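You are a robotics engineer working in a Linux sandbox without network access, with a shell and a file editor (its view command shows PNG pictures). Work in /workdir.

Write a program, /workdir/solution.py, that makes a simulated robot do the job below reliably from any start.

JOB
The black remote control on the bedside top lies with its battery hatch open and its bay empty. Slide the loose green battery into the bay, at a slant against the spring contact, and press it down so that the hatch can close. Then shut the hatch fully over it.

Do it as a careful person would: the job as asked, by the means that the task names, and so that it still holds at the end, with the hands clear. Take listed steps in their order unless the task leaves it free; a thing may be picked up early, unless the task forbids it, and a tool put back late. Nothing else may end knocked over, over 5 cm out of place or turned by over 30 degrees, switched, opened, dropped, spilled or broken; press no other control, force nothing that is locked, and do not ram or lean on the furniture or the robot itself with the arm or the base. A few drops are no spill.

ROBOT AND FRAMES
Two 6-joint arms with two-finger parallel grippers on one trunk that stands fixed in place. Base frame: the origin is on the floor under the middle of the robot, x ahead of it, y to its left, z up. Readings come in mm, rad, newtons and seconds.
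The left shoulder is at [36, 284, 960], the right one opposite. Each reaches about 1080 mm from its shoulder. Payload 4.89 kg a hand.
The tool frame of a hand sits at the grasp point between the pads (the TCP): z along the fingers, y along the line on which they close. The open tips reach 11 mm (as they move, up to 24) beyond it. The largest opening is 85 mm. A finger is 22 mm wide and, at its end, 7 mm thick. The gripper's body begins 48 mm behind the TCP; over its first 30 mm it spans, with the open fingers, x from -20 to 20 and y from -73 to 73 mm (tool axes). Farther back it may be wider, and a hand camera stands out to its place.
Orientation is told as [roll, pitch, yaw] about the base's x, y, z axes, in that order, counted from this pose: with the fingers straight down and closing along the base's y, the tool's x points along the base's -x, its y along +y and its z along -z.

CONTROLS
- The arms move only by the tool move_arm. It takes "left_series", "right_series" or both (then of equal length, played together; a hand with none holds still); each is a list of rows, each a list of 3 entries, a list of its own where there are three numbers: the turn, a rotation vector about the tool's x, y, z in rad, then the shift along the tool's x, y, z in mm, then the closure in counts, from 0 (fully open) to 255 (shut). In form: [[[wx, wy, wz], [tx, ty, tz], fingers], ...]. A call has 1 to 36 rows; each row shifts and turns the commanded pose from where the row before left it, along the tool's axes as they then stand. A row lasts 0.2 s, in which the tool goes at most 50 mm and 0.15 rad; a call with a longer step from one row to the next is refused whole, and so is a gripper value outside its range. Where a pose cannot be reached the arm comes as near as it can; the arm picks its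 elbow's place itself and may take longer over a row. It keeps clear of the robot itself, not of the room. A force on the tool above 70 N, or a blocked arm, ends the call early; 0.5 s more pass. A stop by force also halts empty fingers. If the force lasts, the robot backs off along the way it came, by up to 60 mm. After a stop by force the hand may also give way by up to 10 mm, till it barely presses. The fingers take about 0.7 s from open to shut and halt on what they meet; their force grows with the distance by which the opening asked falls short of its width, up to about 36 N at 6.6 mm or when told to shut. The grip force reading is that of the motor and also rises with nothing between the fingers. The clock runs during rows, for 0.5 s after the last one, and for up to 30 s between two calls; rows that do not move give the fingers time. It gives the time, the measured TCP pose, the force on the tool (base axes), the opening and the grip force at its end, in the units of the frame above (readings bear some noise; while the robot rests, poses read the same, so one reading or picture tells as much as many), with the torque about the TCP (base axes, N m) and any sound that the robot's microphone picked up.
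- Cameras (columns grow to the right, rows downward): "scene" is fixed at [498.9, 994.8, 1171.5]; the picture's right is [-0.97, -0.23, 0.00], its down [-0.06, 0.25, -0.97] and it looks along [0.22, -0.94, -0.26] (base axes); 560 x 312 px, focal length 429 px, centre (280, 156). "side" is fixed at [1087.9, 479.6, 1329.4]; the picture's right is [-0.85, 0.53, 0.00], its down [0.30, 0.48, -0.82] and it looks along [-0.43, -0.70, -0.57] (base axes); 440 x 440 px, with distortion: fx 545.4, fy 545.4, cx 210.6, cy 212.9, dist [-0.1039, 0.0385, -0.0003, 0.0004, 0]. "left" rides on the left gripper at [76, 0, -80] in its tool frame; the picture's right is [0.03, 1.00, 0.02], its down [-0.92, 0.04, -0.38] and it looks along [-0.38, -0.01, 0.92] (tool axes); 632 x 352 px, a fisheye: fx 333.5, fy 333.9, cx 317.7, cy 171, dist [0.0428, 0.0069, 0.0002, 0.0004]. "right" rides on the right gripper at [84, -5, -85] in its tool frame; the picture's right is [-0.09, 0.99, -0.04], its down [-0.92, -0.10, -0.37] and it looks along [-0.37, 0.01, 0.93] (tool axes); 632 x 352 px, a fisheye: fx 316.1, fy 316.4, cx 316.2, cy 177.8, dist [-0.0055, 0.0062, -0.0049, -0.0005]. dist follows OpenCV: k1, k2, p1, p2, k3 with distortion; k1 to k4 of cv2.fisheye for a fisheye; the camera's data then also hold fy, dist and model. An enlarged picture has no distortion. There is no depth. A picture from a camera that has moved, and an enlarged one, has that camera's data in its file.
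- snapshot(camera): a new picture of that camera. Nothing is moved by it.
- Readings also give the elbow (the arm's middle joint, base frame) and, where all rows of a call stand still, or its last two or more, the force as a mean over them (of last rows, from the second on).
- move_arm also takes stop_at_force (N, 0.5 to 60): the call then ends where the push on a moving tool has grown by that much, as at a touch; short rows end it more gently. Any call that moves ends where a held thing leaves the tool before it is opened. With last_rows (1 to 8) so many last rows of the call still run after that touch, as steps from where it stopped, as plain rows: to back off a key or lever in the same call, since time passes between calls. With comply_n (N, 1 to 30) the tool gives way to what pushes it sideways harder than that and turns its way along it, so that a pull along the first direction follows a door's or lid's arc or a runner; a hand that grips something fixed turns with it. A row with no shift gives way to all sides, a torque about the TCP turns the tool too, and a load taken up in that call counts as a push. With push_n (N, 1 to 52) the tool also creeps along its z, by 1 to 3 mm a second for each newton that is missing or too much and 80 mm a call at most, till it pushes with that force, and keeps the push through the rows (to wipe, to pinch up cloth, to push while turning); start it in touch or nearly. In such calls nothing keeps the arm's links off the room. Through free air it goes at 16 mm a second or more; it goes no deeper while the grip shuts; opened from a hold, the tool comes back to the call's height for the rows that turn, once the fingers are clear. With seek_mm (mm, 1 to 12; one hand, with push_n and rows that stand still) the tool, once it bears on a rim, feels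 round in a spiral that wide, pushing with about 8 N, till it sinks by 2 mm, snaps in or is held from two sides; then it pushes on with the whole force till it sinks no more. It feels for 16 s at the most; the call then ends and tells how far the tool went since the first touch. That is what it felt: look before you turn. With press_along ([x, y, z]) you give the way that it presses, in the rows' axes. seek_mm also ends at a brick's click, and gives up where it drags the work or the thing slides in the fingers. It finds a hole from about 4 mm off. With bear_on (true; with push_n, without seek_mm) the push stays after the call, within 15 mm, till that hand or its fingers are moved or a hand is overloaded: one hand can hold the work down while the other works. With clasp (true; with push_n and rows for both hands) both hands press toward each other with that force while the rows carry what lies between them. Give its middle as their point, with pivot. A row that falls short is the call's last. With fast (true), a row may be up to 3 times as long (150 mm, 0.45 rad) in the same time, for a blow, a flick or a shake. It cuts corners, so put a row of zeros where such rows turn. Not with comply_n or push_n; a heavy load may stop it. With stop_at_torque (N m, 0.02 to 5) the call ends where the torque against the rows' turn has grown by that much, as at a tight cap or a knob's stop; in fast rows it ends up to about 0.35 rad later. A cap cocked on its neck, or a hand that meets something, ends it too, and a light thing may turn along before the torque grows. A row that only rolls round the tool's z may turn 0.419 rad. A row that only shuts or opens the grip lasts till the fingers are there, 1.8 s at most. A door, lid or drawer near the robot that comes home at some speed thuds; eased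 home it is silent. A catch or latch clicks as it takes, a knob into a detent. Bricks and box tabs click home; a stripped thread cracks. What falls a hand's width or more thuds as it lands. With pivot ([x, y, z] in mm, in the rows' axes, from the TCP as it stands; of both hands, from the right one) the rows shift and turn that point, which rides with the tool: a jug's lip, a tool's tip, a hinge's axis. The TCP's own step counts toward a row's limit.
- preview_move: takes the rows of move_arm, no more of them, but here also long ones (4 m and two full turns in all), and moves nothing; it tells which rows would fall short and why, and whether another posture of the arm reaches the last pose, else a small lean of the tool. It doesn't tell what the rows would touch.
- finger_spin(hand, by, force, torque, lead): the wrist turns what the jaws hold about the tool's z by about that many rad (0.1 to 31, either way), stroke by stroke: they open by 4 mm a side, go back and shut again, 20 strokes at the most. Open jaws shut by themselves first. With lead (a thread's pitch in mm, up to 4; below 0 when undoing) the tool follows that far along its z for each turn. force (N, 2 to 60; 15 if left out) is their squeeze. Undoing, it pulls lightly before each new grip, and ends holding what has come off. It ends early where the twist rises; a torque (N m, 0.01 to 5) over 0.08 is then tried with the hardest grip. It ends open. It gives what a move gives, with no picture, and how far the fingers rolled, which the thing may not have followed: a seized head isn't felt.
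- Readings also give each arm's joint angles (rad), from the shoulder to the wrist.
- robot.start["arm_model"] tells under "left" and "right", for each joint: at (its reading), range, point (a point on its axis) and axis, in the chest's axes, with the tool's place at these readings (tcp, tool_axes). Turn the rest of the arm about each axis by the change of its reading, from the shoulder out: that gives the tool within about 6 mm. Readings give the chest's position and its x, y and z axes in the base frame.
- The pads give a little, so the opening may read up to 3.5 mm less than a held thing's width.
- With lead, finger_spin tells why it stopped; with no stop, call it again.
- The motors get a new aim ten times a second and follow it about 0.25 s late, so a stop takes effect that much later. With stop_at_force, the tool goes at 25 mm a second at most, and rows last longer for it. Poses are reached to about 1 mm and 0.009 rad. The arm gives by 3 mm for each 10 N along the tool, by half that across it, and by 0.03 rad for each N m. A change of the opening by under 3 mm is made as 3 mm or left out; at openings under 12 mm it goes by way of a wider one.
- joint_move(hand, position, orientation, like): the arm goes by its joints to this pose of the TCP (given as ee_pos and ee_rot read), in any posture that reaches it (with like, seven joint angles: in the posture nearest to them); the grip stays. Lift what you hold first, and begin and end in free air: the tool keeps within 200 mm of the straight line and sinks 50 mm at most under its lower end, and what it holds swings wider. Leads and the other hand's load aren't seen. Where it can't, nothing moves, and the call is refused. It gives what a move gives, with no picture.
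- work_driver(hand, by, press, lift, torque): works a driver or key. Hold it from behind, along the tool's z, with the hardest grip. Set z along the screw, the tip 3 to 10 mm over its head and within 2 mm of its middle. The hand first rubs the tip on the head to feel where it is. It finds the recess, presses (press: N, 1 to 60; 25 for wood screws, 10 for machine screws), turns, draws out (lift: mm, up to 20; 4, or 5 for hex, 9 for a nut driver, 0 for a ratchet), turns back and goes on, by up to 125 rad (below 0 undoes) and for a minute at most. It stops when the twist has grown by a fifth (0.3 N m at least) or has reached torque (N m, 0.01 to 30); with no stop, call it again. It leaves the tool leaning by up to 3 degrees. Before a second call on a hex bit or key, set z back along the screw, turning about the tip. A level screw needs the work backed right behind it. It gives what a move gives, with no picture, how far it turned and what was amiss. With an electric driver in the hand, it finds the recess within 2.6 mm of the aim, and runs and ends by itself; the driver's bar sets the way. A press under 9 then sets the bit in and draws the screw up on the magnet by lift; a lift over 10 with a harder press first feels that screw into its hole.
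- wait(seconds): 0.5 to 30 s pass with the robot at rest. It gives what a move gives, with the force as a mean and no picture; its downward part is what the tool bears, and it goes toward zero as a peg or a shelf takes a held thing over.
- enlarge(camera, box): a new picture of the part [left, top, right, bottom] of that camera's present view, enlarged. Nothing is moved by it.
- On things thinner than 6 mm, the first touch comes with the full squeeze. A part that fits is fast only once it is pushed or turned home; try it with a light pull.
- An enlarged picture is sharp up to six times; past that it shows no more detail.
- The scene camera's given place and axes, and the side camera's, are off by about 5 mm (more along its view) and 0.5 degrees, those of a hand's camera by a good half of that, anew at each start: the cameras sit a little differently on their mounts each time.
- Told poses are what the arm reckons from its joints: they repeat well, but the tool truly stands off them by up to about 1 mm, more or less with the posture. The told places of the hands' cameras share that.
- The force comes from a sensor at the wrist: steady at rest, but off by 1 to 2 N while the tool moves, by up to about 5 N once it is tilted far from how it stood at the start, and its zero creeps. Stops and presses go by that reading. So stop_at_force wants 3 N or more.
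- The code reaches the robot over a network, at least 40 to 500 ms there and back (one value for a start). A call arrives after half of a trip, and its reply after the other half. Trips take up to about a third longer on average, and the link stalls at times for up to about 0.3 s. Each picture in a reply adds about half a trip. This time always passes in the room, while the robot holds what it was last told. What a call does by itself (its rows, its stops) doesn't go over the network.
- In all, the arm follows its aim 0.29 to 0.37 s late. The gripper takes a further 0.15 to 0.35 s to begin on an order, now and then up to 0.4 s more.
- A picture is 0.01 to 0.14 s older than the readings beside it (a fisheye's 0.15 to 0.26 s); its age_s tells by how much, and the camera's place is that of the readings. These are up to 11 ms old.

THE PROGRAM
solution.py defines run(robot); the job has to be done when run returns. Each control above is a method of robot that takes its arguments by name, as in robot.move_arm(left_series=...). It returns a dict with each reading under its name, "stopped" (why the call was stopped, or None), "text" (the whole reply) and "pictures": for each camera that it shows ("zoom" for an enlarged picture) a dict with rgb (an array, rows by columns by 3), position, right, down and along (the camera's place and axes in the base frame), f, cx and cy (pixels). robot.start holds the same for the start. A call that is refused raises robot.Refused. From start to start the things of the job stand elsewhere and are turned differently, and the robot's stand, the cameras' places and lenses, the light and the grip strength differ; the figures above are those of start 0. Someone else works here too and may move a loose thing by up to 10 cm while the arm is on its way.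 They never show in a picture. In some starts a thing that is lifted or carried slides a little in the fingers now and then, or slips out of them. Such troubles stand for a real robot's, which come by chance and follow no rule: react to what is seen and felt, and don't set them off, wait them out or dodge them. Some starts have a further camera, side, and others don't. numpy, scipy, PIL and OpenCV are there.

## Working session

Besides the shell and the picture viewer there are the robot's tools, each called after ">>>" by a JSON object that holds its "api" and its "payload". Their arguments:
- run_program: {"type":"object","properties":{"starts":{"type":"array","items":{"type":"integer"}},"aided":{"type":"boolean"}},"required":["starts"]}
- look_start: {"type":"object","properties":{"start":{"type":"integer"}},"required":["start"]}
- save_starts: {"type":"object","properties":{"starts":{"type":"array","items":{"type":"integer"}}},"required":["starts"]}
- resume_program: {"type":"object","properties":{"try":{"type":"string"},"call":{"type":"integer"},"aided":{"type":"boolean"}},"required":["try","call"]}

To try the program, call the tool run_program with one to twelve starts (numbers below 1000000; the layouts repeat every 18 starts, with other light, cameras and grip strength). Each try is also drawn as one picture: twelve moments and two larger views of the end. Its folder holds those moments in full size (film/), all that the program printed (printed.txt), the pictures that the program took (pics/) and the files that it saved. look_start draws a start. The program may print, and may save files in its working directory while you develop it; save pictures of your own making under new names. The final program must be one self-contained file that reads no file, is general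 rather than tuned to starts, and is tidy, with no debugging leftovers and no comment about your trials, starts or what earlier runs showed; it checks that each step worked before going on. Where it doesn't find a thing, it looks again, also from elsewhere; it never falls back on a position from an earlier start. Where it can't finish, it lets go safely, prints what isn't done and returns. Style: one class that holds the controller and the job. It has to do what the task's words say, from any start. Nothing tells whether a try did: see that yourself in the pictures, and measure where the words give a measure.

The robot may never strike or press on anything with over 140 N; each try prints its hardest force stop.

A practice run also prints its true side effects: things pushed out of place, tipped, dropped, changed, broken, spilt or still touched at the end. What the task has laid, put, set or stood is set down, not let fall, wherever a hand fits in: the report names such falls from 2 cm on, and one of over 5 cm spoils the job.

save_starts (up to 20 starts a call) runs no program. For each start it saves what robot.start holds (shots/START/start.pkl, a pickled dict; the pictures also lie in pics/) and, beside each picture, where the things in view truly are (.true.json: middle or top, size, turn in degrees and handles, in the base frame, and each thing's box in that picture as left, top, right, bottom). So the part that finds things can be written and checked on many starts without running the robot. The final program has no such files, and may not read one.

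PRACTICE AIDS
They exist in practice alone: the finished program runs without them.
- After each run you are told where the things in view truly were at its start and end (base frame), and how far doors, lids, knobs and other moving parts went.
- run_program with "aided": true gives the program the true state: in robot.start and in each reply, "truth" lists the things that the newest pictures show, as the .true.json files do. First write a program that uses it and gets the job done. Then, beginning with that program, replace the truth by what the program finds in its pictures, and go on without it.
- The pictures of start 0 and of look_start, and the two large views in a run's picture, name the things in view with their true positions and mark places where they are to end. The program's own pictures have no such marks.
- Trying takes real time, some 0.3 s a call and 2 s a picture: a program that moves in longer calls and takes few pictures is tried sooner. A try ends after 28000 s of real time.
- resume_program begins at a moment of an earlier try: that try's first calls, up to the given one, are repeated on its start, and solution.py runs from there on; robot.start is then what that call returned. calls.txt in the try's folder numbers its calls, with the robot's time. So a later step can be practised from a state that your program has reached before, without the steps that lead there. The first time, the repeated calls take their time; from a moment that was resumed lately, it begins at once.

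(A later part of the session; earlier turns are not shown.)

```bash
cd /workdir && ls && cat src/10_head.py && cat src/30_class.py
```

```text
base.py
e1.py
e2.py
e3.py
e4.py
e5.py
e6.py
e7.py
e8.py
geo.py
geo2.py
mont.py
pics
runs
shots
solution.py
src
start0
truth.py
util.py
"""Put the loose battery into the remote control and shut its hatch, with the left hand.

Lengths are in mm and angles in rad. A pose of the hand is the point between its
fingertips with the tool's axes. The remote's frame stands on the top under the middle
of the bay, with y toward the display. The battery's frame has y toward its flat end.
Sizes of things are nominal; a common scale is measured along with their places.
"""
import itertools

import cv2
import numpy as np
from scipy import ndimage
from scipy.optimize import least_squares
from scipy.spatial.transform import Rotation

DEG = np.pi / 180
X, Y, Z = np.eye(3)
DOWN = np.diag([-1.0, 1.0, -1.0])

# The arm and its hand.
UPPER_ARM, FOREARM, WRIST_SIDE, WRIST_LINK, HAND_LENGTH = 425, 392, 134, 100, 266
LINK_RADIUS, SPIN_LIMIT = 52, 3.05
TIP, PAD_HALF, PAD_THICK, WIDE_OPEN = 24, 11, 6.5, 85
GIVE = 0.5  # mm by which the fingertips yield for each newton

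# The battery and the remote.
CELL_LENGTH, CELL_RADIUS = 50.5, 7.0
HALF_WIDTH, BAY_END, DISPLAY_END, RIM = 23.0, -35.0, 123.6, 20.7
BAY_HALF, BAY_FLOOR, SPRING_FACE = 9.4, 3.0, 25.3
HINGE, HATCH_LENGTH, HATCH_HALF = np.array([0, 28.4, 21.8]), 70.0, 21.0
POWER_KEY = np.array([0, 76.0, 25.0])

# The niche, from the front right corner of the top.
TOP_DEPTH, TOP_WIDTH, SHELF_FRONT, SHELF_WIDTH = 400, 340, 160, 268
SHELF_UNDER, SHELF_OVER = 1.54, 1.59  # in heights of the top

# Distances that the hand likes to keep.
WORK_MARGINS = dict(reach=6, spin=3 * DEG, wall=14, shelf=12, things=16, hatch=4, body=1.5)
TRAVEL_MARGINS = dict(WORK_MARGINS, things=20, hatch=9, body=7, top=10)


class Setback(Exception):
    """A step did not work out."""


def turn(axis, angle):
    """Matrices that turn about an axis by one angle or by many."""
    vector = np.asarray(angle, float)[..., None] * axis
    matrix = Rotation.from_rotvec(vector.reshape(-1, 3)).as_matrix()
    return matrix.reshape(vector.shape + (3,))


def unit(v):
    return v / np.linalg.norm(v, axis=-1, keepdims=True)


def dot(a, b):
    return np.sum(a * b, axis=-1)


def apply(axes, v):
    return (axes @ np.asarray(v, float)[..., None])[..., 0]


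def vectors(x, y, z):
    return np.stack(np.broadcast_arrays(x, y, z), -1).astype(float)


def combinations(*choices):
    """One array for each list of choices, together covering all their combinations."""
    return [grid.ravel() for grid in np.meshgrid(*choices, indexing="ij")]


def box_distance(points, low, high):
    out = np.maximum(np.asarray(low) - points, points - np.asarray(high))
    return np.linalg.norm(np.maximum(out, 0), axis=-1) + np.minimum(out.max(-1), 0)


def leaning(lean, toward, yaw):
    """Axes of a downward hand, turned by yaw, whose wrist then leans toward an azimuth."""
    return turn(vectors(-np.sin(toward), np.cos(toward), 0), lean) @ turn(Z, yaw) @ DOWN


def hand_spheres(opening):
    """Rows of x, y, z and radius that cover the hand, counted from its fingertips."""
    half = opening / 2
    finger = [(x, half + y, -2, 2) for x in (-9, 0, 9) for y in (2, 4.5)]
    finger += [(x, half + 6.5, z, 7) for x in (-4, 4) for z in (-13, -24, -34)]
    finger += [(0, half + 20, -48, 14), (0, half + 4, -56, 19), (0, half / 2 + 38, -69, 15),
               (0, 50, -89, 15), (0, 25, -79, 20), (0, 25, -104, 22)]
    body = [(0, 0, -149, 44), (0, 0, -174, 42), (-38, 0, -122, 23), (-38, 0, -136, 23),
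            (86, 0, -123, 25), (55, 0, -142, 12)]
    return np.vstack([finger, np.multiply(finger, [1, -1, 1, 1]), body])


class BatteryJob:
    """The controller of the left arm and the steps of the job."""

    def __init__(self, robot):
        self.robot = robot
        self.reading = robot.start
        self.arm_base = np.add(robot.start["chest position"],
                               robot.start["arm_model"]["left"]["point"][0])
        self.aim_tip, self.aim_axes = self.home = self.tip, self.axes
        self.opening = WIDE_OPEN
        self.clicked = False
        self.random = np.random.default_rng(0)
        self.mount = np.zeros(6)  # shift and turn of the hand camera against its told place
        self.pad_views = []
        self.remote = None  # x, y, height of the top, yaw, scale, angle of the hatch
        self.niche = None  # corner and axes of the top
        self.things = None  # distance to the other things, on a grid in the niche
        self.cell = None  # middle and direction of the battery where it lies
        self.held = None  # the same in the hand's axes, while it is held
        self.drawn = 0.0
        self.seated = False

    # ---- Readings and plain moves ----

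    @property
    def axes(self):
        return Rotation.from_euler("xyz", self.reading["left_ee_rot"]).as_matrix() @ DOWN

    @property
    def tip(self):
        return self.reading["left_ee_pos"] + TIP * self.axes[:, 2]

    @property
    def force(self):
        return np.array(self.reading["left_ft_force"])

    @property
    def scale(self):
        return self.remote[4]

    @property
    def remote_axes(self):
        return turn(Z, self.remote[3])

    def on_remote(self, points):
        """Base coordinates of nominal points of the remote."""
        return self.remote[:3] + self.scale * apply(self.remote_axes, points)

    def in_remote(self, points):
        return (points - self.remote[:3]) @ self.remote_axes / self.scale

    def follow(self, tips, axes, step=18.0, touch=None, rest=2):
        """Go straight from pose to pose. With a touch force, tell whether it was met."""
        counts = int(round(np.clip(255 - 3 * self.opening, 0, 255)))
        start, now = self.aim_tip, self.aim_axes
        tcp = start - TIP * now[:, 2]
        rows = []
        for tip, goal in zip(tips, axes):
            spin = Rotation.from_matrix(now.T @ goal).as_rotvec()
            shift = tip - TIP * goal[:, 2] - tcp
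            count = int(max(np.linalg.norm(shift) / step, np.linalg.norm(spin) / 0.145)) + 1
            for _ in range(count):
                rows.append([(spin / count).tolist(), (shift @ now / count).tolist(), counts])
                now = now @ turn(spin, 1 / count)
            tcp = tcp + shift
        rows += [[[0, 0, 0], [0, 0, 0], counts]] * rest
        options = {"stop_at_force": touch} if touch else {}
        for first in range(0, len(rows), 36):
            self.reading = self.robot.move_arm(left_series=rows[first:first + 36], **options)
            self.clicked |= "click" in self.reading["text"]
            stopped = self.reading["stopped"]
            if stopped and touch and "as was asked" in stopped:
                way = unit(tips[-1] - start)
                self.aim_tip = start + way * dot(way, self.tip - start)
                return True
            if stopped:
                self.aim_tip, self.aim_axes = self.tip, self.axes
                raise Setback(stopped)
        self.aim_tip, self.aim_axes = np.array(tips[-1]), np.array(axes[-1])
        return False

    def move(self, tip, **options):
        return self.follow([tip], [self.aim_axes], **options)

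    def shift(self, by, **options):
        return self.move(self.aim_tip + by, **options)

    def set_fingers(self, opening):
        if opening != self.opening:
            self.opening = opening
            self.move(self.aim_tip, rest=0)

    def resting_force(self):
        self.reading = self.robot.wait(seconds=0.5)
        return self.force

    # ---- Reach and clearance ----

    def wrist(self, tips, pointing):
        """The wrist's middle from the arm's base, the arm's heading and left, the link's axis."""
        middle = tips - HAND_LENGTH * pointing - self.arm_base
        angle = (np.arctan2(middle[..., 1], middle[..., 0])
                 + np.arcsin(np.minimum(WRIST_SIDE / np.linalg.norm(middle[..., :2], axis=-1), 1)))
        heading = vectors(np.cos(angle), np.sin(angle), 0)
        left = np.cross(Z, heading)
        return middle, heading, left, unit(np.cross(pointing, left))

    def spin(self, tips, axes):
        """Angle of the last joint at these poses."""
        link = self.wrist(tips, axes[..., 2])[3]
        return np.arctan2(dot(axes[..., 0], np.cross(axes[..., 2], link)),
                          -dot(axes[..., 0], link))

    def links(self, tips, axes):
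        """Points along the wrist and forearm at these poses, and the reach left over."""
        pointing = axes[..., 2]
        middle, heading, left, link = self.wrist(tips, pointing)
        bend = middle - WRIST_LINK * link
        end = bend + WRIST_SIDE * left
        span = np.linalg.norm(end, axis=-1)
        spread = (UPPER_ARM ** 2 + span ** 2 - FOREARM ** 2) / (2 * UPPER_ARM * span)
        rise = (np.arcsin(end[..., 2] / span) + np.arccos(np.clip(spread, -1, 1)))[..., None]
        elbow = UPPER_ARM * (np.cos(rise) * heading + np.sin(rise) * Z)
        points = [middle + d * pointing for d in (-15, 20, 60)]
        points += [middle - d * link for d in (50, 110)] + [bend + d * left for d in (45, 90, 140)]
        points += [end + part * (elbow - end) for part in (0.12, 0.25, 0.4, 0.6)]
        return self.arm_base + np.stack(points, -2), UPPER_ARM + FOREARM - span

    def clearances(self, tips, axes, opening, hatch=None):
        """Least distances of the hand, what it holds and the arm to all that is around."""
        spheres = hand_spheres(opening)
        if self.held is not None and hatch is None:
            along = self.held[0] + np.outer([-20, 0, 20], self.held[1]) * self.scale
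            spheres = np.vstack([spheres, np.c_[along, np.full(3, CELL_RADIUS + 1)]])
        links, reach = self.links(tips, axes)
        points = np.concatenate(
            [tips[..., None, :] + spheres[:, :3] @ np.swapaxes(axes, -1, -2), links], -2)
        radii = np.r_[spheres[:, 3], np.full(links.shape[-2], LINK_RADIUS)]
        top, scale = self.remote[2], self.scale
        local = self.in_remote(points)
        angle = self.remote[5] if hatch is None else hatch
        other_hand = np.array(self.reading["right_ee_pos"])
        distances = {
            "top": points[..., 2] - top,
            "body": scale * box_distance(local, [-HALF_WIDTH, BAY_END, 0],
                                         [HALF_WIDTH, DISPLAY_END, RIM]),
            "hatch": scale * np.minimum(
                box_distance((local - HINGE) @ turn(X, -angle),
                             [-HATCH_HALF, -HATCH_LENGTH, -1], [HATCH_HALF, 0, 1]),
                box_distance(local, [-18, 42, 0], [18, 85, RIM + 8])),
            "wall": box_distance(points, other_hand - [300, 200, 30], other_hand + [60, 80, 400]),
        }
        if self.niche is not None:
            inside = (points - self.niche[0]) @ self.niche[1]
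            distances["wall"] = np.minimum.reduce([
                distances["wall"], TOP_DEPTH * scale - inside[..., 0],
                box_distance(inside, [-45, -900, -900], [900, 0, 2000])])
            distances["shelf"] = box_distance(
                inside, [SHELF_FRONT * scale, 0, (SHELF_UNDER - 1) * top],
                [900, SHELF_WIDTH * scale, (SHELF_OVER - 1) * top])
            distances["things"] = self.distance_to_things(inside)
        found = {name: (d - radii).min(-1) for name, d in distances.items()}
        return dict(found, reach=reach, spin=SPIN_LIMIT - np.abs(self.spin(tips, axes)))

    def slack(self, tips, axes, opening, margins, hatch=None):
        """The share of its margins that each pose keeps: 1 is enough, 0 a collision."""
        axes = np.broadcast_to(axes, tips.shape + (3,))
        found = self.clearances(tips, axes, opening, hatch)
        return np.min([found[name] / margins[name] for name in margins if name in found], 0)

    @staticmethod
    def best(slack, cost, purpose):
        """Index of the cheapest choice, where lack of room costs dearly."""
        index = np.argmin(cost + 300 * np.maximum(1 - slack, 0) + 1e4 * (slack < 0.15))
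        if slack[index] < 0.15:
            raise Setback(f"there is no room to {purpose}")
        return index

    def path_poses(self, places):
        """Poses from rows of: fingertips, level part of the pointing direction, last joint."""
        tips, level, spin = places[..., :3], places[..., 3:5], places[..., 5:]
        upright = np.sqrt(np.maximum(1 - dot(level, level), 0.05))
        pointing = unit(vectors(level[..., 0], level[..., 1], -upright))
        link = self.wrist(tips, pointing)[3]
        across = np.sin(spin) * np.cross(pointing, link) - np.cos(spin) * link
        return tips, np.stack([across, np.cross(pointing, across), pointing], -1)

    def travel(self, tip, axes):
        """Go to a pose through free air, by way of two points found by random search."""
        ends = np.array([np.r_[p, a[:2, 2], self.spin(p, a)]
                         for p, a in ((self.aim_tip, self.aim_axes), (tip, axes))])
        weights = np.array([1, 1, 1, 170, 170, 50])
        opening = self.reading["left_grip_width"]
        enough = min(self.slack(*self.path_poses(ends), opening, TRAVEL_MARGINS).min(), 1) - 0.05
        parts = np.linspace(0, 1, 20)[:, None]
        routes = np.linspace(ends[0], ends[1], 4)[None]
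        for attempt in range(12):
            places = routes[:, :-1, None] + parts * np.diff(routes, axis=1)[:, :, None]
            slack = self.slack(*self.path_poses(places), opening, TRAVEL_MARGINS)
            least = slack.min((1, 2))
            cost = (np.linalg.norm(np.diff(routes, axis=1) * weights, axis=-1).sum(1)
                    + 3000 * np.maximum(enough - least, 0)
                    + 1500 * np.maximum(1 - slack, 0).mean((1, 2)))
            if self.held is not None:
                cost += 4 * routes[..., 2].max(1)
            route, kept = routes[np.argmin(cost)], least[np.argmin(cost)]
            if kept >= enough and attempt not in (1, 2, 3):
                break
            routes = np.repeat(route[None], 60, 0)
            spread = self.random.uniform(4, 25 if kept >= enough else 80, (59, 1, 1))
            routes[1:, 1:3] += spread * self.random.normal(size=(59, 2, 6)) / weights
            routes[30:, 1:3] = ends + spread[29:] * (
                self.random.normal(size=(30, 1, 6)) + [-0.7, 0.3, 0.7, 0.3, 0, 0]) / weights
        if kept < min(enough - 0.1, 0.3):
            raise Setback("there is no free way for the hand")
        places = []
        for a, b in zip(route, route[1:]):
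            count = max(np.linalg.norm((b - a)[:3]) / 15, np.linalg.norm((b - a)[3:]) / 0.11)
            places.extend(np.linspace(a, b, int(count) + 2)[1:])
        self.follow(*self.path_poses(np.array(places)))
        if np.linalg.norm(self.tip - tip) > 4 or np.abs(self.axes - axes).max() > 0.05:
            self.aim_tip, self.aim_axes = self.tip, self.axes
            raise Setback("the hand fell short of its aim")

    def look_from(self, target, direction, distance, yaw):
        """Bring the camera to look at a target from about this direction, at about this yaw."""
        lean, toward, yaws, away, angle = combinations(
            np.arange(0, 51, 10) * DEG, np.arange(45, 271, 22.5) * DEG,
            yaw + np.arange(-60, 61, 20) * DEG, distance * np.array([1, 1.2, 1.5]),
            np.array([12, 24]) * DEG)
        axes = leaning(lean, toward, yaws)
        sight = apply(axes, vectors(-np.sin(angle), 0, np.cos(angle)))
        tips = target - away[:, None] * sight - apply(axes, [80, 0, -82 - TIP])
        cost = (np.arccos(np.clip(-sight @ unit(direction), -1, 1)) + 0.3 * np.abs(yaws - yaw)
                + 0.1 * lean) / DEG + 40 * away / distance
        if self.niche is not None:
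            line = target - (away[:, None] * np.linspace(0.1, 1, 12))[..., None] * sight[:, None]
            free = self.distance_to_things((line - self.niche[0]) @ self.niche[1]).min(1)
            cost += 2 * np.maximum(30 - free, 0)
        slack = self.slack(tips, axes, self.reading["left_grip_width"], TRAVEL_MARGINS) / 1.5
        index = self.best(slack, cost, "look at the work")
        self.travel(tips[index], axes[index])
```

```bash
cd /workdir && cat src/50_steps.py && cat src/dev_truth.py && cat util.py mont.py truth.py geo.py
```

```text
    # ---- Choosing how to hold and insert the battery ----

    def hold(self, pitch, inset):
        """Middle and direction of the battery in a hand that grips it by its plus end."""
        axes = turn(X, -pitch) @ turn(Z, 90 * DEG) @ DOWN
        tip = vectors(0, inset - self.scale * CELL_LENGTH / 2,
                      1.5 - self.scale * CELL_RADIUS + PAD_HALF * np.abs(np.sin(pitch)))
        return -tip @ axes, Y @ axes

    def plan_insertion(self, held):
        """The best pose at which the held battery's flat end meets the spring at a slant."""
        slant, roll = combinations(np.arange(22, 43, 2) * DEG, np.arange(-10, 46, 2.5) * DEG)
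        cell_axes = self.remote_axes @ turn(X, -slant) @ turn(Y, -roll)
        across = unit(dot(Y, held[1]) * held[1] - Y)
        axes = cell_axes @ np.array([across, held[1], np.cross(across, held[1])])
        flat_end = self.on_remote(vectors(0, SPRING_FACE - CELL_RADIUS * np.sin(slant),
                                          BAY_FLOOR + CELL_RADIUS * np.cos(slant)))
        tips = flat_end - apply(axes, held[0] + held[1] * self.scale * CELL_LENGTH / 2)
        way = apply(self.remote_axes, [[0, 0, 0], [0, -6, 0], [0, -6, 26]])
        slack = self.slack(tips[:, None] + way, axes[:, None], 21, WORK_MARGINS,
                           self.remote[5]).min(1)
        cost = (np.abs(slant - 26 * DEG) + 0.7 * np.abs(roll)) / DEG
        index = np.argmin(cost + 300 * np.maximum(1 - slack, 0) + 8 * np.maximum(2 - slack, 0))
        return tips[index], axes[index], slack[index], cost[index]

    def room_to_insert(self):
        return max(self.plan_insertion(self.hold(pitch * DEG, 4))[2] for pitch in (-10, -5, 0, 5))

    def plan_grasp(self):
        """The best pose and opening for taking the battery, with its insertion in mind."""
        middle, direction = self.cell
        across = unit(np.cross(direction, Z))
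        lying = np.array([across, direction, np.cross(across, direction)]).T
        roll, skew = combinations(np.arange(-16, 17, 4) * DEG, np.array([-8, 0, 8]) * DEG)
        choices = []
        for pitch, inset in itertools.product(np.arange(-25, 16, 5) * DEG, (4, 8)):
            held = self.hold(pitch, inset)
            later_slack, later_cost = self.plan_insertion(held)[2:]
            axes = lying @ turn(Z, skew) @ turn(Y, roll) @ turn(X, -pitch) @ turn(Z, 90 * DEG) @ DOWN
            tips = middle - apply(axes, held[0])
            for opening in (30, 22):
                slack = self.slack(tips[:, None] + np.outer([0, 15, 30], Z), axes[:, None],
                                   opening, WORK_MARGINS).min(1)
                cost = (later_cost - inset - opening / 2 + (
                    0.8 * abs(pitch) + opening / 12 * np.abs(roll) + 3 * np.abs(skew)) / DEG)
                choices += zip(np.minimum(slack, later_slack), cost, tips, axes,
                               itertools.repeat(opening))
        slack, cost = np.array([choice[:2] for choice in choices]).T
        return choices[self.best(slack, cost, "take the battery")][2:]

    # ---- Work with the shut fingertips ----

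    @staticmethod
    def foremost(axes, direction):
        """Offset from the fingertips' middle to their part that leads in a direction."""
        along = apply(np.swapaxes(axes, -1, -2), direction)
        return apply(axes, np.clip(along / 0.15, -1, 1) * [PAD_HALF, PAD_THICK, 0])

    def pushing_axes(self):
        """Candidate orientations for pushing, and what each one costs."""
        lean, toward, yaw = combinations(
            np.arange(10, 61, 5) * DEG, self.remote[3] + np.arange(75, 196, 10) * DEG,
            self.remote[3] + np.arange(-90, 136, 22.5) * DEG)
        axes = leaning(lean, toward, yaw)
        change = Rotation.from_matrix(axes @ self.aim_axes.T).magnitude()
        return axes, (lean + 0.1 * change) / DEG

    def press_to(self, force, zero):
        """Go deeper or shallower until the fingertips press down with about this force."""
        for _ in range(5):
            missing = force - (self.force - zero)[2]
            if abs(missing) < 0.2 * force:
                return
            self.shift(-Z * np.clip(GIVE * missing, -5, 5), step=1.5)

    def make_room(self):
        """Where the bay is hard to reach, draw the remote a little way along its length."""
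        if self.drawn or self.room_to_insert() >= 1:
            return
        start = self.remote.copy()
        gains = {}
        for way in (0, 18, 28, 38):
            self.remote[:3] = start[:3] + way * self.remote_axes[:, 1]
            gains[way] = min(self.room_to_insert(), 1.3)
        self.remote = start.copy()
        way = max(gains, key=gains.get)
        if not way:
            return
        pull = way * self.remote_axes[:, 1]
        axes, cost = self.pushing_axes()
        tips = self.on_remote([0, DISPLAY_END - 12, RIM]) - self.foremost(axes, -Z)
        margins = {name: m for name, m in WORK_MARGINS.items() if name != "body"}
        slack = self.slack(tips[:, None] + [14 * Z, 0 * Z, pull, pull + 14 * Z], axes[:, None],
                           0, margins).min(1)
        index = self.best(slack, cost, "draw the remote nearer")
        self.set_fingers(0)
        self.travel(tips[index] + 14 * Z, axes[index])
        zero = self.force
        if self.shift(-20 * Z, step=1.5, touch=3):
            self.drawn = way
            self.resting_force()
            self.press_to(5, zero)
            self.shift(pull, step=4)
        self.shift(20 * Z, step=5)
        self.measure_remote()

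    # ---- The steps ----

    def check_grip(self):
        if abs(self.reading["left_grip_width"] - 2 * CELL_RADIUS * self.scale) > 4:
            self.held = None
            raise Setback("the battery is not in the fingers")

    def take_battery(self):
        """Grip the battery across its plus end and lift it."""
        for _ in range(4):
            tip, axes, opening = self.plan_grasp()
            self.set_fingers(opening)
            self.travel(tip + 28 * Z, axes)
            before = self.cell
            self.confirm_battery()
            moved = self.cell[0] - before[0] - 20 * (self.cell[1] - before[1])
            if np.linalg.norm(moved) < 4 and dot(self.cell[1], before[1]) > np.cos(3 * DEG):
                break
        else:
            raise Setback("the battery does not lie still")
        self.move(tip + moved + 18 * Z, rest=0)
        lowest = (opening / 2 + PAD_THICK) * abs(axes[2, 1]) + PAD_HALF * abs(axes[2, 0])
        touched = self.shift(-22 * Z, step=1.5, touch=3)
        if touched and self.tip[2] - lowest > self.cell[0][2] - 2:
            self.shift(25 * Z)
            raise Setback("the fingers landed on something")
        self.shift(1.2 * Z)
        self.set_fingers(0)
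        middle, direction = (self.cell[0] - self.tip) @ self.axes, self.cell[1] @ self.axes
        self.held = middle * [1, 0, 1], unit(direction * [1, 0, 1])
        self.shift(22 * Z, step=6)
        self.check_grip()

    def insert_battery(self):
        """Lower the flat end into the bay, slide it against the spring and let go."""
        along = self.remote_axes[:, 1]
        for _ in range(4):
            tip, axes, slack, _ = self.plan_insertion(self.held)
            if slack < 0.15:
                raise Setback("the battery sits badly in the fingers")
            self.travel(tip - 6 * along + 26 * Z, axes)
            self.check_grip()
            if self.measure_held() < 1.5:
                break
        touched = self.shift(-30 * Z, step=1.5, touch=3)
        if not touched or self.tip[2] > tip[2] + 4:
            self.shift(28 * Z, step=5)
            raise Setback("the battery did not reach the floor of the bay")
        self.shift(0.8 * Z)
        self.shift(7.5 * along, step=1, touch=4)
        self.held = None
        self.set_fingers(2 * CELL_RADIUS * self.scale + 7)
        self.shift(22 * Z - 5 * along, step=5)

    def plan_press(self):
        """Axes, and the fingertips' offset from the battery's crest, for pressing in the bay."""
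        axes, cost = self.pushing_axes()
        local = self.remote_axes.T @ axes
        face = vectors(*combinations(np.linspace(-1, 1, 15) * PAD_HALF,
                                     np.linspace(-1, 1, 9) * PAD_THICK, [0]))
        flanks = vectors(*combinations([-PAD_HALF, PAD_HALF], [-PAD_THICK, PAD_THICK],
                                       [-2, -4, -6, -9]))
        backs = vectors(*combinations([-8, 0, 8], [-13, -10, 10, 13], [-6, -10]))
        lead = self.foremost(local, -Z)
        points = np.vstack([face, flanks, backs]) @ np.swapaxes(local, 1, 2) - lead[:, None]
        sideways = np.arange(-8.0, 8.1)
        x, z = points[:, None, :, 0] + sideways[:, None], points[:, None, :, 2]
        radius = CELL_RADIUS * self.scale
        crest = np.where(np.abs(x) < radius, np.sqrt(np.abs(radius ** 2 - x ** 2)) - radius, -99)
        on_cell = (crest - z).max(-1)
        rim = self.scale * (RIM - BAY_FLOOR - 2 * CELL_RADIUS)
        on_rim = np.where(np.abs(x) > BAY_HALF * self.scale, rim - z, -50).max(-1)
        spare = ndimage.minimum_filter1d(on_cell - on_rim, 5, axis=1, mode="constant", cval=-99)
        column = spare.argmax(1)
        offsets = apply(self.remote_axes, vectors(
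            sideways[column], 0, on_cell[np.arange(len(axes)), column]) - lead)
        crests = self.on_remote([[0, -18, 42], [0, -18, 28], [0, -8, 28], [0, -12, 17]])
        margins = {name: m for name, m in WORK_MARGINS.items() if name != "body"}
        slack = self.slack(crests + offsets[:, None], axes[:, None], 0, margins).min(1)
        index = self.best(slack, cost + 15 * np.maximum(2 - spare.max(1), 0), "press the battery")
        return axes[index], offsets[index]

    def press_battery(self):
        """Press on the raised end and ease it toward the spring till it drops, then seat it."""
        axes, offset = self.plan_press()
        along = self.remote_axes[:, 1]
        home = BAY_FLOOR + 2 * CELL_RADIUS

        def raised():
            return self.in_remote(self.tip - offset)[2] - home

        self.set_fingers(0)
        self.travel(self.on_remote([0, -18, 42]) + offset, axes)
        zero = self.force
        self.shift(-30 * self.scale * Z, step=1.5, touch=3)
        self.resting_force()
        for stroke in range(8):
            if raised() < 6:
                break
            self.press_to(11 + 1.5 * stroke, zero)
            if raised() >= 6:
                self.shift(1.8 * along, step=1)
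        if raised() < 6:
            self.press_to(10, zero)
        left = raised()
        self.move(self.aim_tip + (self.on_remote([0, 0, 44]) + offset - self.aim_tip)[2] * Z, step=5)
        if left > 3:
            raise Setback("the battery did not go down into the bay")

    def swing_hatch(self):
        """Push the hatch from behind along its arc until it lies on its catch."""
        axes, cost = self.pushing_axes()
        angles = np.linspace(self.remote[5] + 16 * DEG, 9 * DEG, 10)
        hatch_axes = turn(X, -angles)
        points = self.on_remote(HINGE + apply(hatch_axes, [0, -52, 1]))
        inward = -apply(self.remote_axes, hatch_axes[..., 2])
        tips = points - self.foremost(axes[:, None], inward)
        ahead = np.r_[self.remote[5], angles[1:] - 12 * DEG]
        slack = self.slack(tips, axes[:, None], 0, WORK_MARGINS, ahead).min(1)
        index = self.best(slack, cost, "swing the hatch")
        self.set_fingers(0)
        self.travel(tips[index, 0], axes[index])
        self.follow(tips[index], [axes[index]] * len(angles), step=5)
        self.shift(20 * Z, step=6)
        self.remote[5] = 6 * DEG

    def latch_hatch(self):
        """Press near the hatch's free end, harder and harder, until its catch clicks."""
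        axes, cost = self.pushing_axes()
        tips = self.on_remote([0, BAY_END + 11, RIM + 2]) - self.foremost(axes, -Z)
        margins = {name: m for name, m in WORK_MARGINS.items() if name not in ("body", "hatch")}
        slack = self.slack(tips[:, None] + np.outer([22, 0], Z), axes[:, None], 0, margins).min(1)
        index = self.best(slack, cost, "press the hatch")
        self.travel(tips[index] + 22 * Z, axes[index])
        zero = self.force
        self.clicked = False
        if self.shift(-26 * Z, step=2, touch=4):
            for _ in range(16):
                if self.clicked or np.linalg.norm(self.force - zero) > 52:
                    break
                drift = (self.force - zero) * [1, 1, 0]
                self.shift(0.25 * drift - 3 * Z, step=1.5)
        self.shift((tips[index][2] + 22 - self.aim_tip[2]) * Z, step=5)


import pickle, time
np.set_printoptions(precision=1,suppress=True,linewidth=170)
class Dev(BatteryJob):
    T={}; shots=[]
    def snap(s,tag,cam='left'):
        o=s.robot.snapshot(camera=cam); return s.rec(o,cam,tag)
    def rec(s,o,cam,tag):
        for t in o.get('truth',[]): s.T[t['name'].replace('remote control ','')]=t
        s.reading=o if 'left_ee_pos' in o else s.reading
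        P=dict(o['pictures'][cam],tip=s.tip,axes=s.axes,tag=tag,truth=dict(s.T),opening=s.reading['left_grip_width']); s.shots.append(P); return P
    def zoom(s,P,pts,tag,pad=10):
        uv=proj(P,pts); lo=np.maximum(uv.min(0)-pad,0); hi=np.minimum(uv.max(0)+pad,P['rgb'].shape[1::-1])
        try: return s.rec(s.robot.enlarge(camera='left',box=[int(v) for v in (*lo,*hi)]),'zoom',tag)
        except s.robot.Refused as e: print('refused',e)
    def sync(s):
        b=s.T['battery bay']; h=s.T['battery hatch']; d=s.T['narrow wardrobe door']; pv=np.array(d['pivot']); v=d['centre']-pv; sc=np.hypot(*v[:2])/200
        yaw=(b['yaw']*DEG+np.arctan2(-h['axis'][1],-h['axis'][0]))/2
        s.remote=np.r_[b['top'][:2],b['top'][2]-3*sc,yaw,sc,h['now']*DEG]
        A=turn(Z,np.arctan2(v[0],-v[1])-1.5*DEG); c=pv+A@[39*sc,45*sc,0]; c[2]=s.remote[2]; s.niche=(c,A)
        t=s.T['rechargeable battery']; s.cell=(np.array(t['centre']),turn(Z,t['yaw']*DEG)@Y)
    def distance_to_things(s,inside):
        P=s.niche[0]+inside@s.niche[1].T; d=np.full(P.shape[:-1],999.)
        for n,t in s.T.items():
            if 'foot_top_z' in t and n not in('remote control','rechargeable battery'):
                e=np.stack([np.linalg.norm(P[...,:2]-t['centre'][:2],axis=-1)-max(t['size'][:2])/2,P[...,2]-t['foot_top_z'][1]],-1)
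                d=np.minimum(d,np.linalg.norm(np.maximum(e,0),axis=-1)+np.minimum(e.max(-1),0))
        return d
    def cellbox(s): return s.cell[0]+np.array(list(itertools.product((-32,32),(-32,32),(0,))))
    def rembox(s): return s.on_remote(np.array(list(itertools.product((-28,28),(-42,130),(0,22)))+[[-22,52,90],[22,52,90]],float))
    def measure_remote(s,tag='remote',sides=(-1,1)):
        for side in sides:
            s.look_from(s.on_remote([0,44,30]),s.remote_axes@[-.45,.2+.35*side,1],210,s.remote[3]-side*20*DEG)
            P=s.snap(tag); s.sync(); s.zoom(P,s.rembox(),tag+'_z')
    def confirm_battery(s):
        P=s.snap('hover'); s.sync(); s.zoom(P,s.cellbox(),'hover_z')
    def measure_held(s):
        P=s.snap('held'); s.sync(); s.zoom(P,s.cellbox(),'held_z'); print('held',s.held[0],(s.cell[0]-s.tip)@s.axes); return 0
    def st(s,tag):
        s.snap(tag); s.sync(); t=s.T['rechargeable battery']
        print(tag,'t',s.reading['time_s'],'cell',s.in_remote(s.cell[0]),t['tilt'],'remote',s.remote[:3],'%.0f'%(s.remote[3]/DEG),'hatch %.1f'%(s.remote[5]/DEG),'z',s.axes[:,2]@s.remote_axes*100,'x',s.axes[:,0]@s.remote_axes*100)
    def press_to(s,f,zero):
        super().press_to(f,zero); print('   press',s.in_remote(s.tip+s.foremost(s.axes,-Z)),(s.force-zero)@s.remote_axes)
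    def job(s):
        for c in s.robot.start['pictures']: P=s.rec(s.robot.start,c,'start_'+c)
        P=s.robot.start['pictures']['left']
        for sy in (-1,1): s.zoom(P,s.tip+np.array([[11,sy*42,-12],[11,sy*52,-52],[11,sy*42,-52],[11,sy*52,-12]])@s.axes.T,'pad',20)
        s.sync()
        t0=s.aim_tip; A=leaning(22*DEG,160*DEG,-20*DEG)
        s.opening=0
        s.follow([t0-30*X+13*Z],[A]); s.snap('search')
        s.follow([t0-70*X+80*Y+30*Z],[A]); s.snap('search')
        s.sync(); C=s.on_remote([0,44,0]); nich=s.niche; s.niche=None
        for az,h,lean in ((100,240,32),(115,290,26),(130,240,32),(145,290,26),(160,240,32),(175,290,26)):
            A=leaning(lean*DEG,az*DEG,az*DEG-np.pi); s.travel(C+[-40,30,h]+250*vectors(np.cos(az*DEG),np.sin(az*DEG),0),A); s.snap('survey')
        s.travel(C+[-170,60,260],leaning(5*DEG,np.pi,0)); s.snap('survey'); s.snap('scene','scene')
        s.sync(); s.measure_remote()
        print('room %.2f'%s.room_to_insert(),[n for n,t in s.T.items() if 'foot_top_z' in t][2:])
        s.make_room()
        if s.drawn: s.st('drawn'); print('room %.2f'%s.room_to_insert())
        s.set_fingers(30)
        for sg in (1,-1):
            d=s.cell[1]*sg; s.look_from(s.cell[0],d*.7+Z,170,np.arctan2(-d[1],-d[0])); P=s.snap('cell'); s.sync(); s.zoom(P,s.cellbox(),'cell_z')
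        s.take_battery(); s.measure_held(); s.insert_battery(); s.st('inserted'); s.zoom(s.shots[-1],s.cellbox(),'inserted_z')
        s.measure_remote('rest',(-1,))
        s.press_battery(); s.st('pressed'); s.measure_remote('seated',(-1,))
        s.swing_hatch(); s.st('swung'); s.measure_remote('swung',(-1,)); s.latch_hatch(); s.st('latched'); print('click',s.clicked)
        s.measure_remote('shut',(-1,))
def proj(P,Xp):
    d=np.asarray(Xp,float)-P['position']; x,y,z=d@P['right'],d@P['down'],d@P['along']
    r=np.hypot(x,y)+1e-12; t=np.arctan2(r,z); k=P['dist']; td=t*(1+k[0]*t**2+k[1]*t**4+k[2]*t**6+k[3]*t**8); x,y=x*td/r,y*td/r
    return np.stack([P['cx']+P['f']*x,P['cy']+P.get('fy',P['f'])*y],-1)
def run(robot):
    j=Dev(robot)
    try: j.job()
    except Setback as e:
        import traceback; print('SETBACK',e,[f.name for f in traceback.extract_tb(e.__traceback__)])
    finally: pickle.dump(j.shots,open('shots.pkl','wb'))
from base import *
import json
def load(f):
    P=json.load(open(f.replace('.png','.json')))
    for k in ('position','right','down','along','dist'):
        if k in P: P[k]=np.array(P[k],float)
    P['rgb']=cv2.imread(f)[:,:,::-1].copy(); return P
def ray(P,uv):
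    uv=np.asarray(uv,float); x=(uv[...,0]-P['cx'])/P['f']; y=(uv[...,1]-P['cy'])/P.get('fy',P['f'])
    if P.get('model')=='fisheye':
        td=np.hypot(x,y)+1e-12; t=td.copy(); k=P['dist']
        for _ in range(10): t=td/(1+k[0]*t**2+k[1]*t**4+k[2]*t**6+k[3]*t**8)
        x,y,z=x*np.sin(t)/td,y*np.sin(t)/td,np.cos(t)
    else:
        if P.get('model')=='radial':
            x0,y0=x,y;k=P['dist']
            for _ in range(10): r2=x*x+y*y; f=1+k[0]*r2+k[1]*r2*r2; x,y=x0/f,y0/f
        z=np.ones_like(x)
    d=np.stack([x,y,z],-1)@np.array([P['right'],P['down'],P['along']]); return d/np.linalg.norm(d,axis=-1,keepdims=True)
def onz(P,uv,z):
    d=ray(P,uv); return P['position']+d*((z-P['position'][2])/d[...,2])[...,None]
def tri(obs):
    A=np.zeros((3,3));b=np.zeros(3)
    for P,uv in obs:
        d=ray(P,uv);M=np.eye(3)-np.outer(d,d);A+=M;b+=M@P['position']
    X=np.linalg.solve(A,b); return X,[float(np.round(np.linalg.norm(proj(P,X)-uv),1)) for P,uv in obs]
import sys,cv2,numpy as np
# mont.py out cols cellw gamma files...
out,cols,w,g=sys.argv[1],int(sys.argv[2]),int(sys.argv[3]),float(sys.argv[4])
ims=[]
for f in sys.argv[5:]:
    im=cv2.imread(f); im=cv2.resize(im,(w,int(w*im.shape[0]/im.shape[1])),interpolation=cv2.INTER_AREA)
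    im=(255*(im/255.)**g).astype(np.uint8); cv2.putText(im,f.replace('runs/','').replace('/pics/',' ').replace('.png',''),(3,12),0,.4,(0,255,255),1); ims.append(im)
rows=[]
for i in range(0,len(ims),cols):
    r=ims[i:i+cols]; h=max(x.shape[0] for x in r)
    r=[np.pad(x,((0,h-x.shape[0]),(0,0),(0,0))) for x in r]+[np.zeros((h,w,3),np.uint8)]*(cols-len(r)); rows.append(np.hstack(r))
cv2.imwrite(out,np.vstack(rows))
import json,glob,pickle
def truth(s):
    T={}
    for f in glob.glob(f'shots/{s}/pics/*.true.json'):
        for t in json.load(open(f))['things']: T[t['name']]=t
    return T
def start(s): return pickle.load(open(f'shots/{s}/start.pkl','rb'))
from base import *
from truth import *
def ikv(p,R,base=np.array([60,420,960.]),sg=1):
    z=R[...,2]; W=p-242*z-base; rho=np.hypot(W[...,0],W[...,1]); hd=np.arctan2(W[...,1],W[...,0])+sg*np.arcsin(134/rho)
    h=np.stack([np.cos(hd),np.sin(hd),0*hd],-1); n=np.stack([-h[...,1],h[...,0],0*hd],-1); a=np.cross(z,n); a/=np.linalg.norm(a,axis=-1,keepdims=True)
    w=W-100*a; L,H=(w*h).sum(-1),w[...,2]; c=(L*L+H*H-425**2-392**2)/(2*425*392)
    q3=np.arccos(np.minimum(c,1)); q2=np.arctan2(L,H)-np.arctan2(392*np.sin(q3),425+392*np.cos(q3))
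    q6=np.arctan2((R[...,0]*np.cross(z,a)).sum(-1),-(R[...,0]*a).sum(-1))
    W=W+base; P5=W-100*a; P4=P5+sg*127*n; E=base+425*(np.sin(q2)[...,None]*h+np.cos(q2)[...,None]*[0,0,1])
    pts=[W-15*z,W,W+35*z,W+70*z,W-50*a,P5,P5-15*a,P5+sg*45*n,P5+sg*90*n,P4,P4+sg*15*n]+[P4+(E-P4)*t for t in np.linspace(.1,1,10)]
    return 817-np.hypot(L,H),q6,np.stack(pts,-2)
def hand(w):
    s=[]
    for sy in (-1,1):
        for x in (-9,0,9):
            s+=[(x,sy*(w/2+4.5),22,2),(x,sy*(w/2+2),22,2)]
        for z in (11,0,-10): s+=[(x,sy*(w/2+6.5),z,7) for x in (-4,4)]
        s+=[(0,sy*(w/2+20),-24,14),(0,sy*(w/2+4),-32,19),(0,sy*(w/4+38),-45,15),(0,sy*50,-65,15),(0,sy*25,-55,20),(0,sy*25,-80,22)]
    s+=[(0,0,-125,44),(0,0,-150,42),(-38,0,-98,23),(-38,0,-112,23),(86,0,-99,24),(55,0,-118,12)]
    return np.array(s,float)
def box(X,lo,hi):
    d=np.maximum(np.array(lo)-X,X-np.array(hi)); return np.linalg.norm(np.maximum(d,0),axis=-1)+np.minimum(d.max(-1),0)
def layout(s):
    T=truth(s); d=T['narrow wardrobe door']; pv=np.array(d['pivot']); v=np.array(d['centre'])-pv
    yaw=np.degrees(np.arctan2(v[0],-v[1]))-1.5; sc=np.hypot(*v[:2])/200
    b=T['remote control battery bay']; o=np.array(b['top'])-[0,0,3*sc]
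    obs=[(t['centre'],t['size']) for n,t in T.items() if 'size' in t and 'remote' not in n and 'battery' not in n]
    return dict(pv=pv,Rf=Rz(yaw),sc=sc,o=o,Rr=Rz(b['yaw']),obs=obs,T=T)
def clear(L,p,R,w,right=False):
    m,q6,A=ikv(p,R,np.array([60,-420 if right else 420,960.]),-1 if right else 1); H=hand(w); X=np.concatenate([p[:,None]+np.einsum('nij,kj->nki',R,H[:,:3]),A],1); r=np.r_[H[:,3],np.full(A.shape[1],52)]
    sc=L['sc']; F=(X-L['pv'])@L['Rf']; th=L['o'][2]-L['pv'][2]; Q=(X-L['o'])@L['Rr']
    out=dict(reach=m,q6=175-np.degrees(abs(q6)))
    out['wall']=(box(F,[0,-900,0],[900,45*sc,2000])-r).min(1)
    out['shelf']=(box(F,[200*sc,0,1.55*th],[900,310*sc,1.58*th])-r).min(1)
    out['rim']=(box(Q,np.array([-23,-35,0])*sc,np.array([23,124,20.7])*sc)-r).min(1)
    Hq=(Q-np.array([0,28.4,21.8])*sc)@Rx(-(L['T']['remote control battery hatch']['now']-90))
    out['hatch']=(box(Hq,np.array([-21,-1,0])*sc,np.array([21,1,70])*sc)-r).min(1)
    d=np.full(len(p),999.)
    for c,sz in L['obs']:
        e=np.stack([np.linalg.norm(X[...,:2]-c[:2],axis=-1)-max(sz[:2])/2,X[...,2]-c[2]-sz[2]/2],-1); d=np.minimum(d,(np.linalg.norm(np.maximum(e,0),axis=-1)+np.minimum(e.max(-1),0)-r).min(1))
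    out['obs']=d
    return out
if __name__=='__main__':
  import itertools
  for s in range(18):
    L=layout(s); sc=L['sc']; C=list(itertools.product((25,30,35,40),range(-10,51,5),range(-30,21,5),(1,-1))); P=[];RR=[]
    for sl,rho,beta,fl in C:
        Rb=L['Rr']@Rx(-sl)@Ry(-rho); R=Rb@Rx(-beta)@Rz(90*fl)@DOWN
        low=L['o']+L['Rr']@[0,21*sc,(3+7*np.cos(np.radians(sl)))*sc+.5]
        tip=low+Rb@[0,-50.5*sc+4,-4+11*abs(np.sin(np.radians(beta)))]
        P.append(tip-24*R[:,2]);RR.append(R)
    P=np.array(P);RR=np.array(RR);C=np.array(C)
    for right in (False,True):
        c=clear(L,P,RR,20,right); c2=clear(L,P+L['Rr']@[0,-10,25],RR,20,right); c={k:np.minimum(c[k],c2[k]) for k in c}
        sco=np.min([c['reach']/6,c['q6']/3,c['wall']/12,c['shelf']/10,c['rim']/1.5,c['hatch']/4,c['obs']/15],0)
        cost=-np.minimum(sco,1)*1000+abs(C[:,1])+abs(C[:,2])*.5+C[:,0]+(C[:,3]<0)*10
        i=np.argmin(cost)
        if not right or sco[i]>-.5: print(s,'R' if right else 'L',C[i],'%.1f'%sco[i],{k:int(v[i]) for k,v in c.items()},(sco>1).sum())
```

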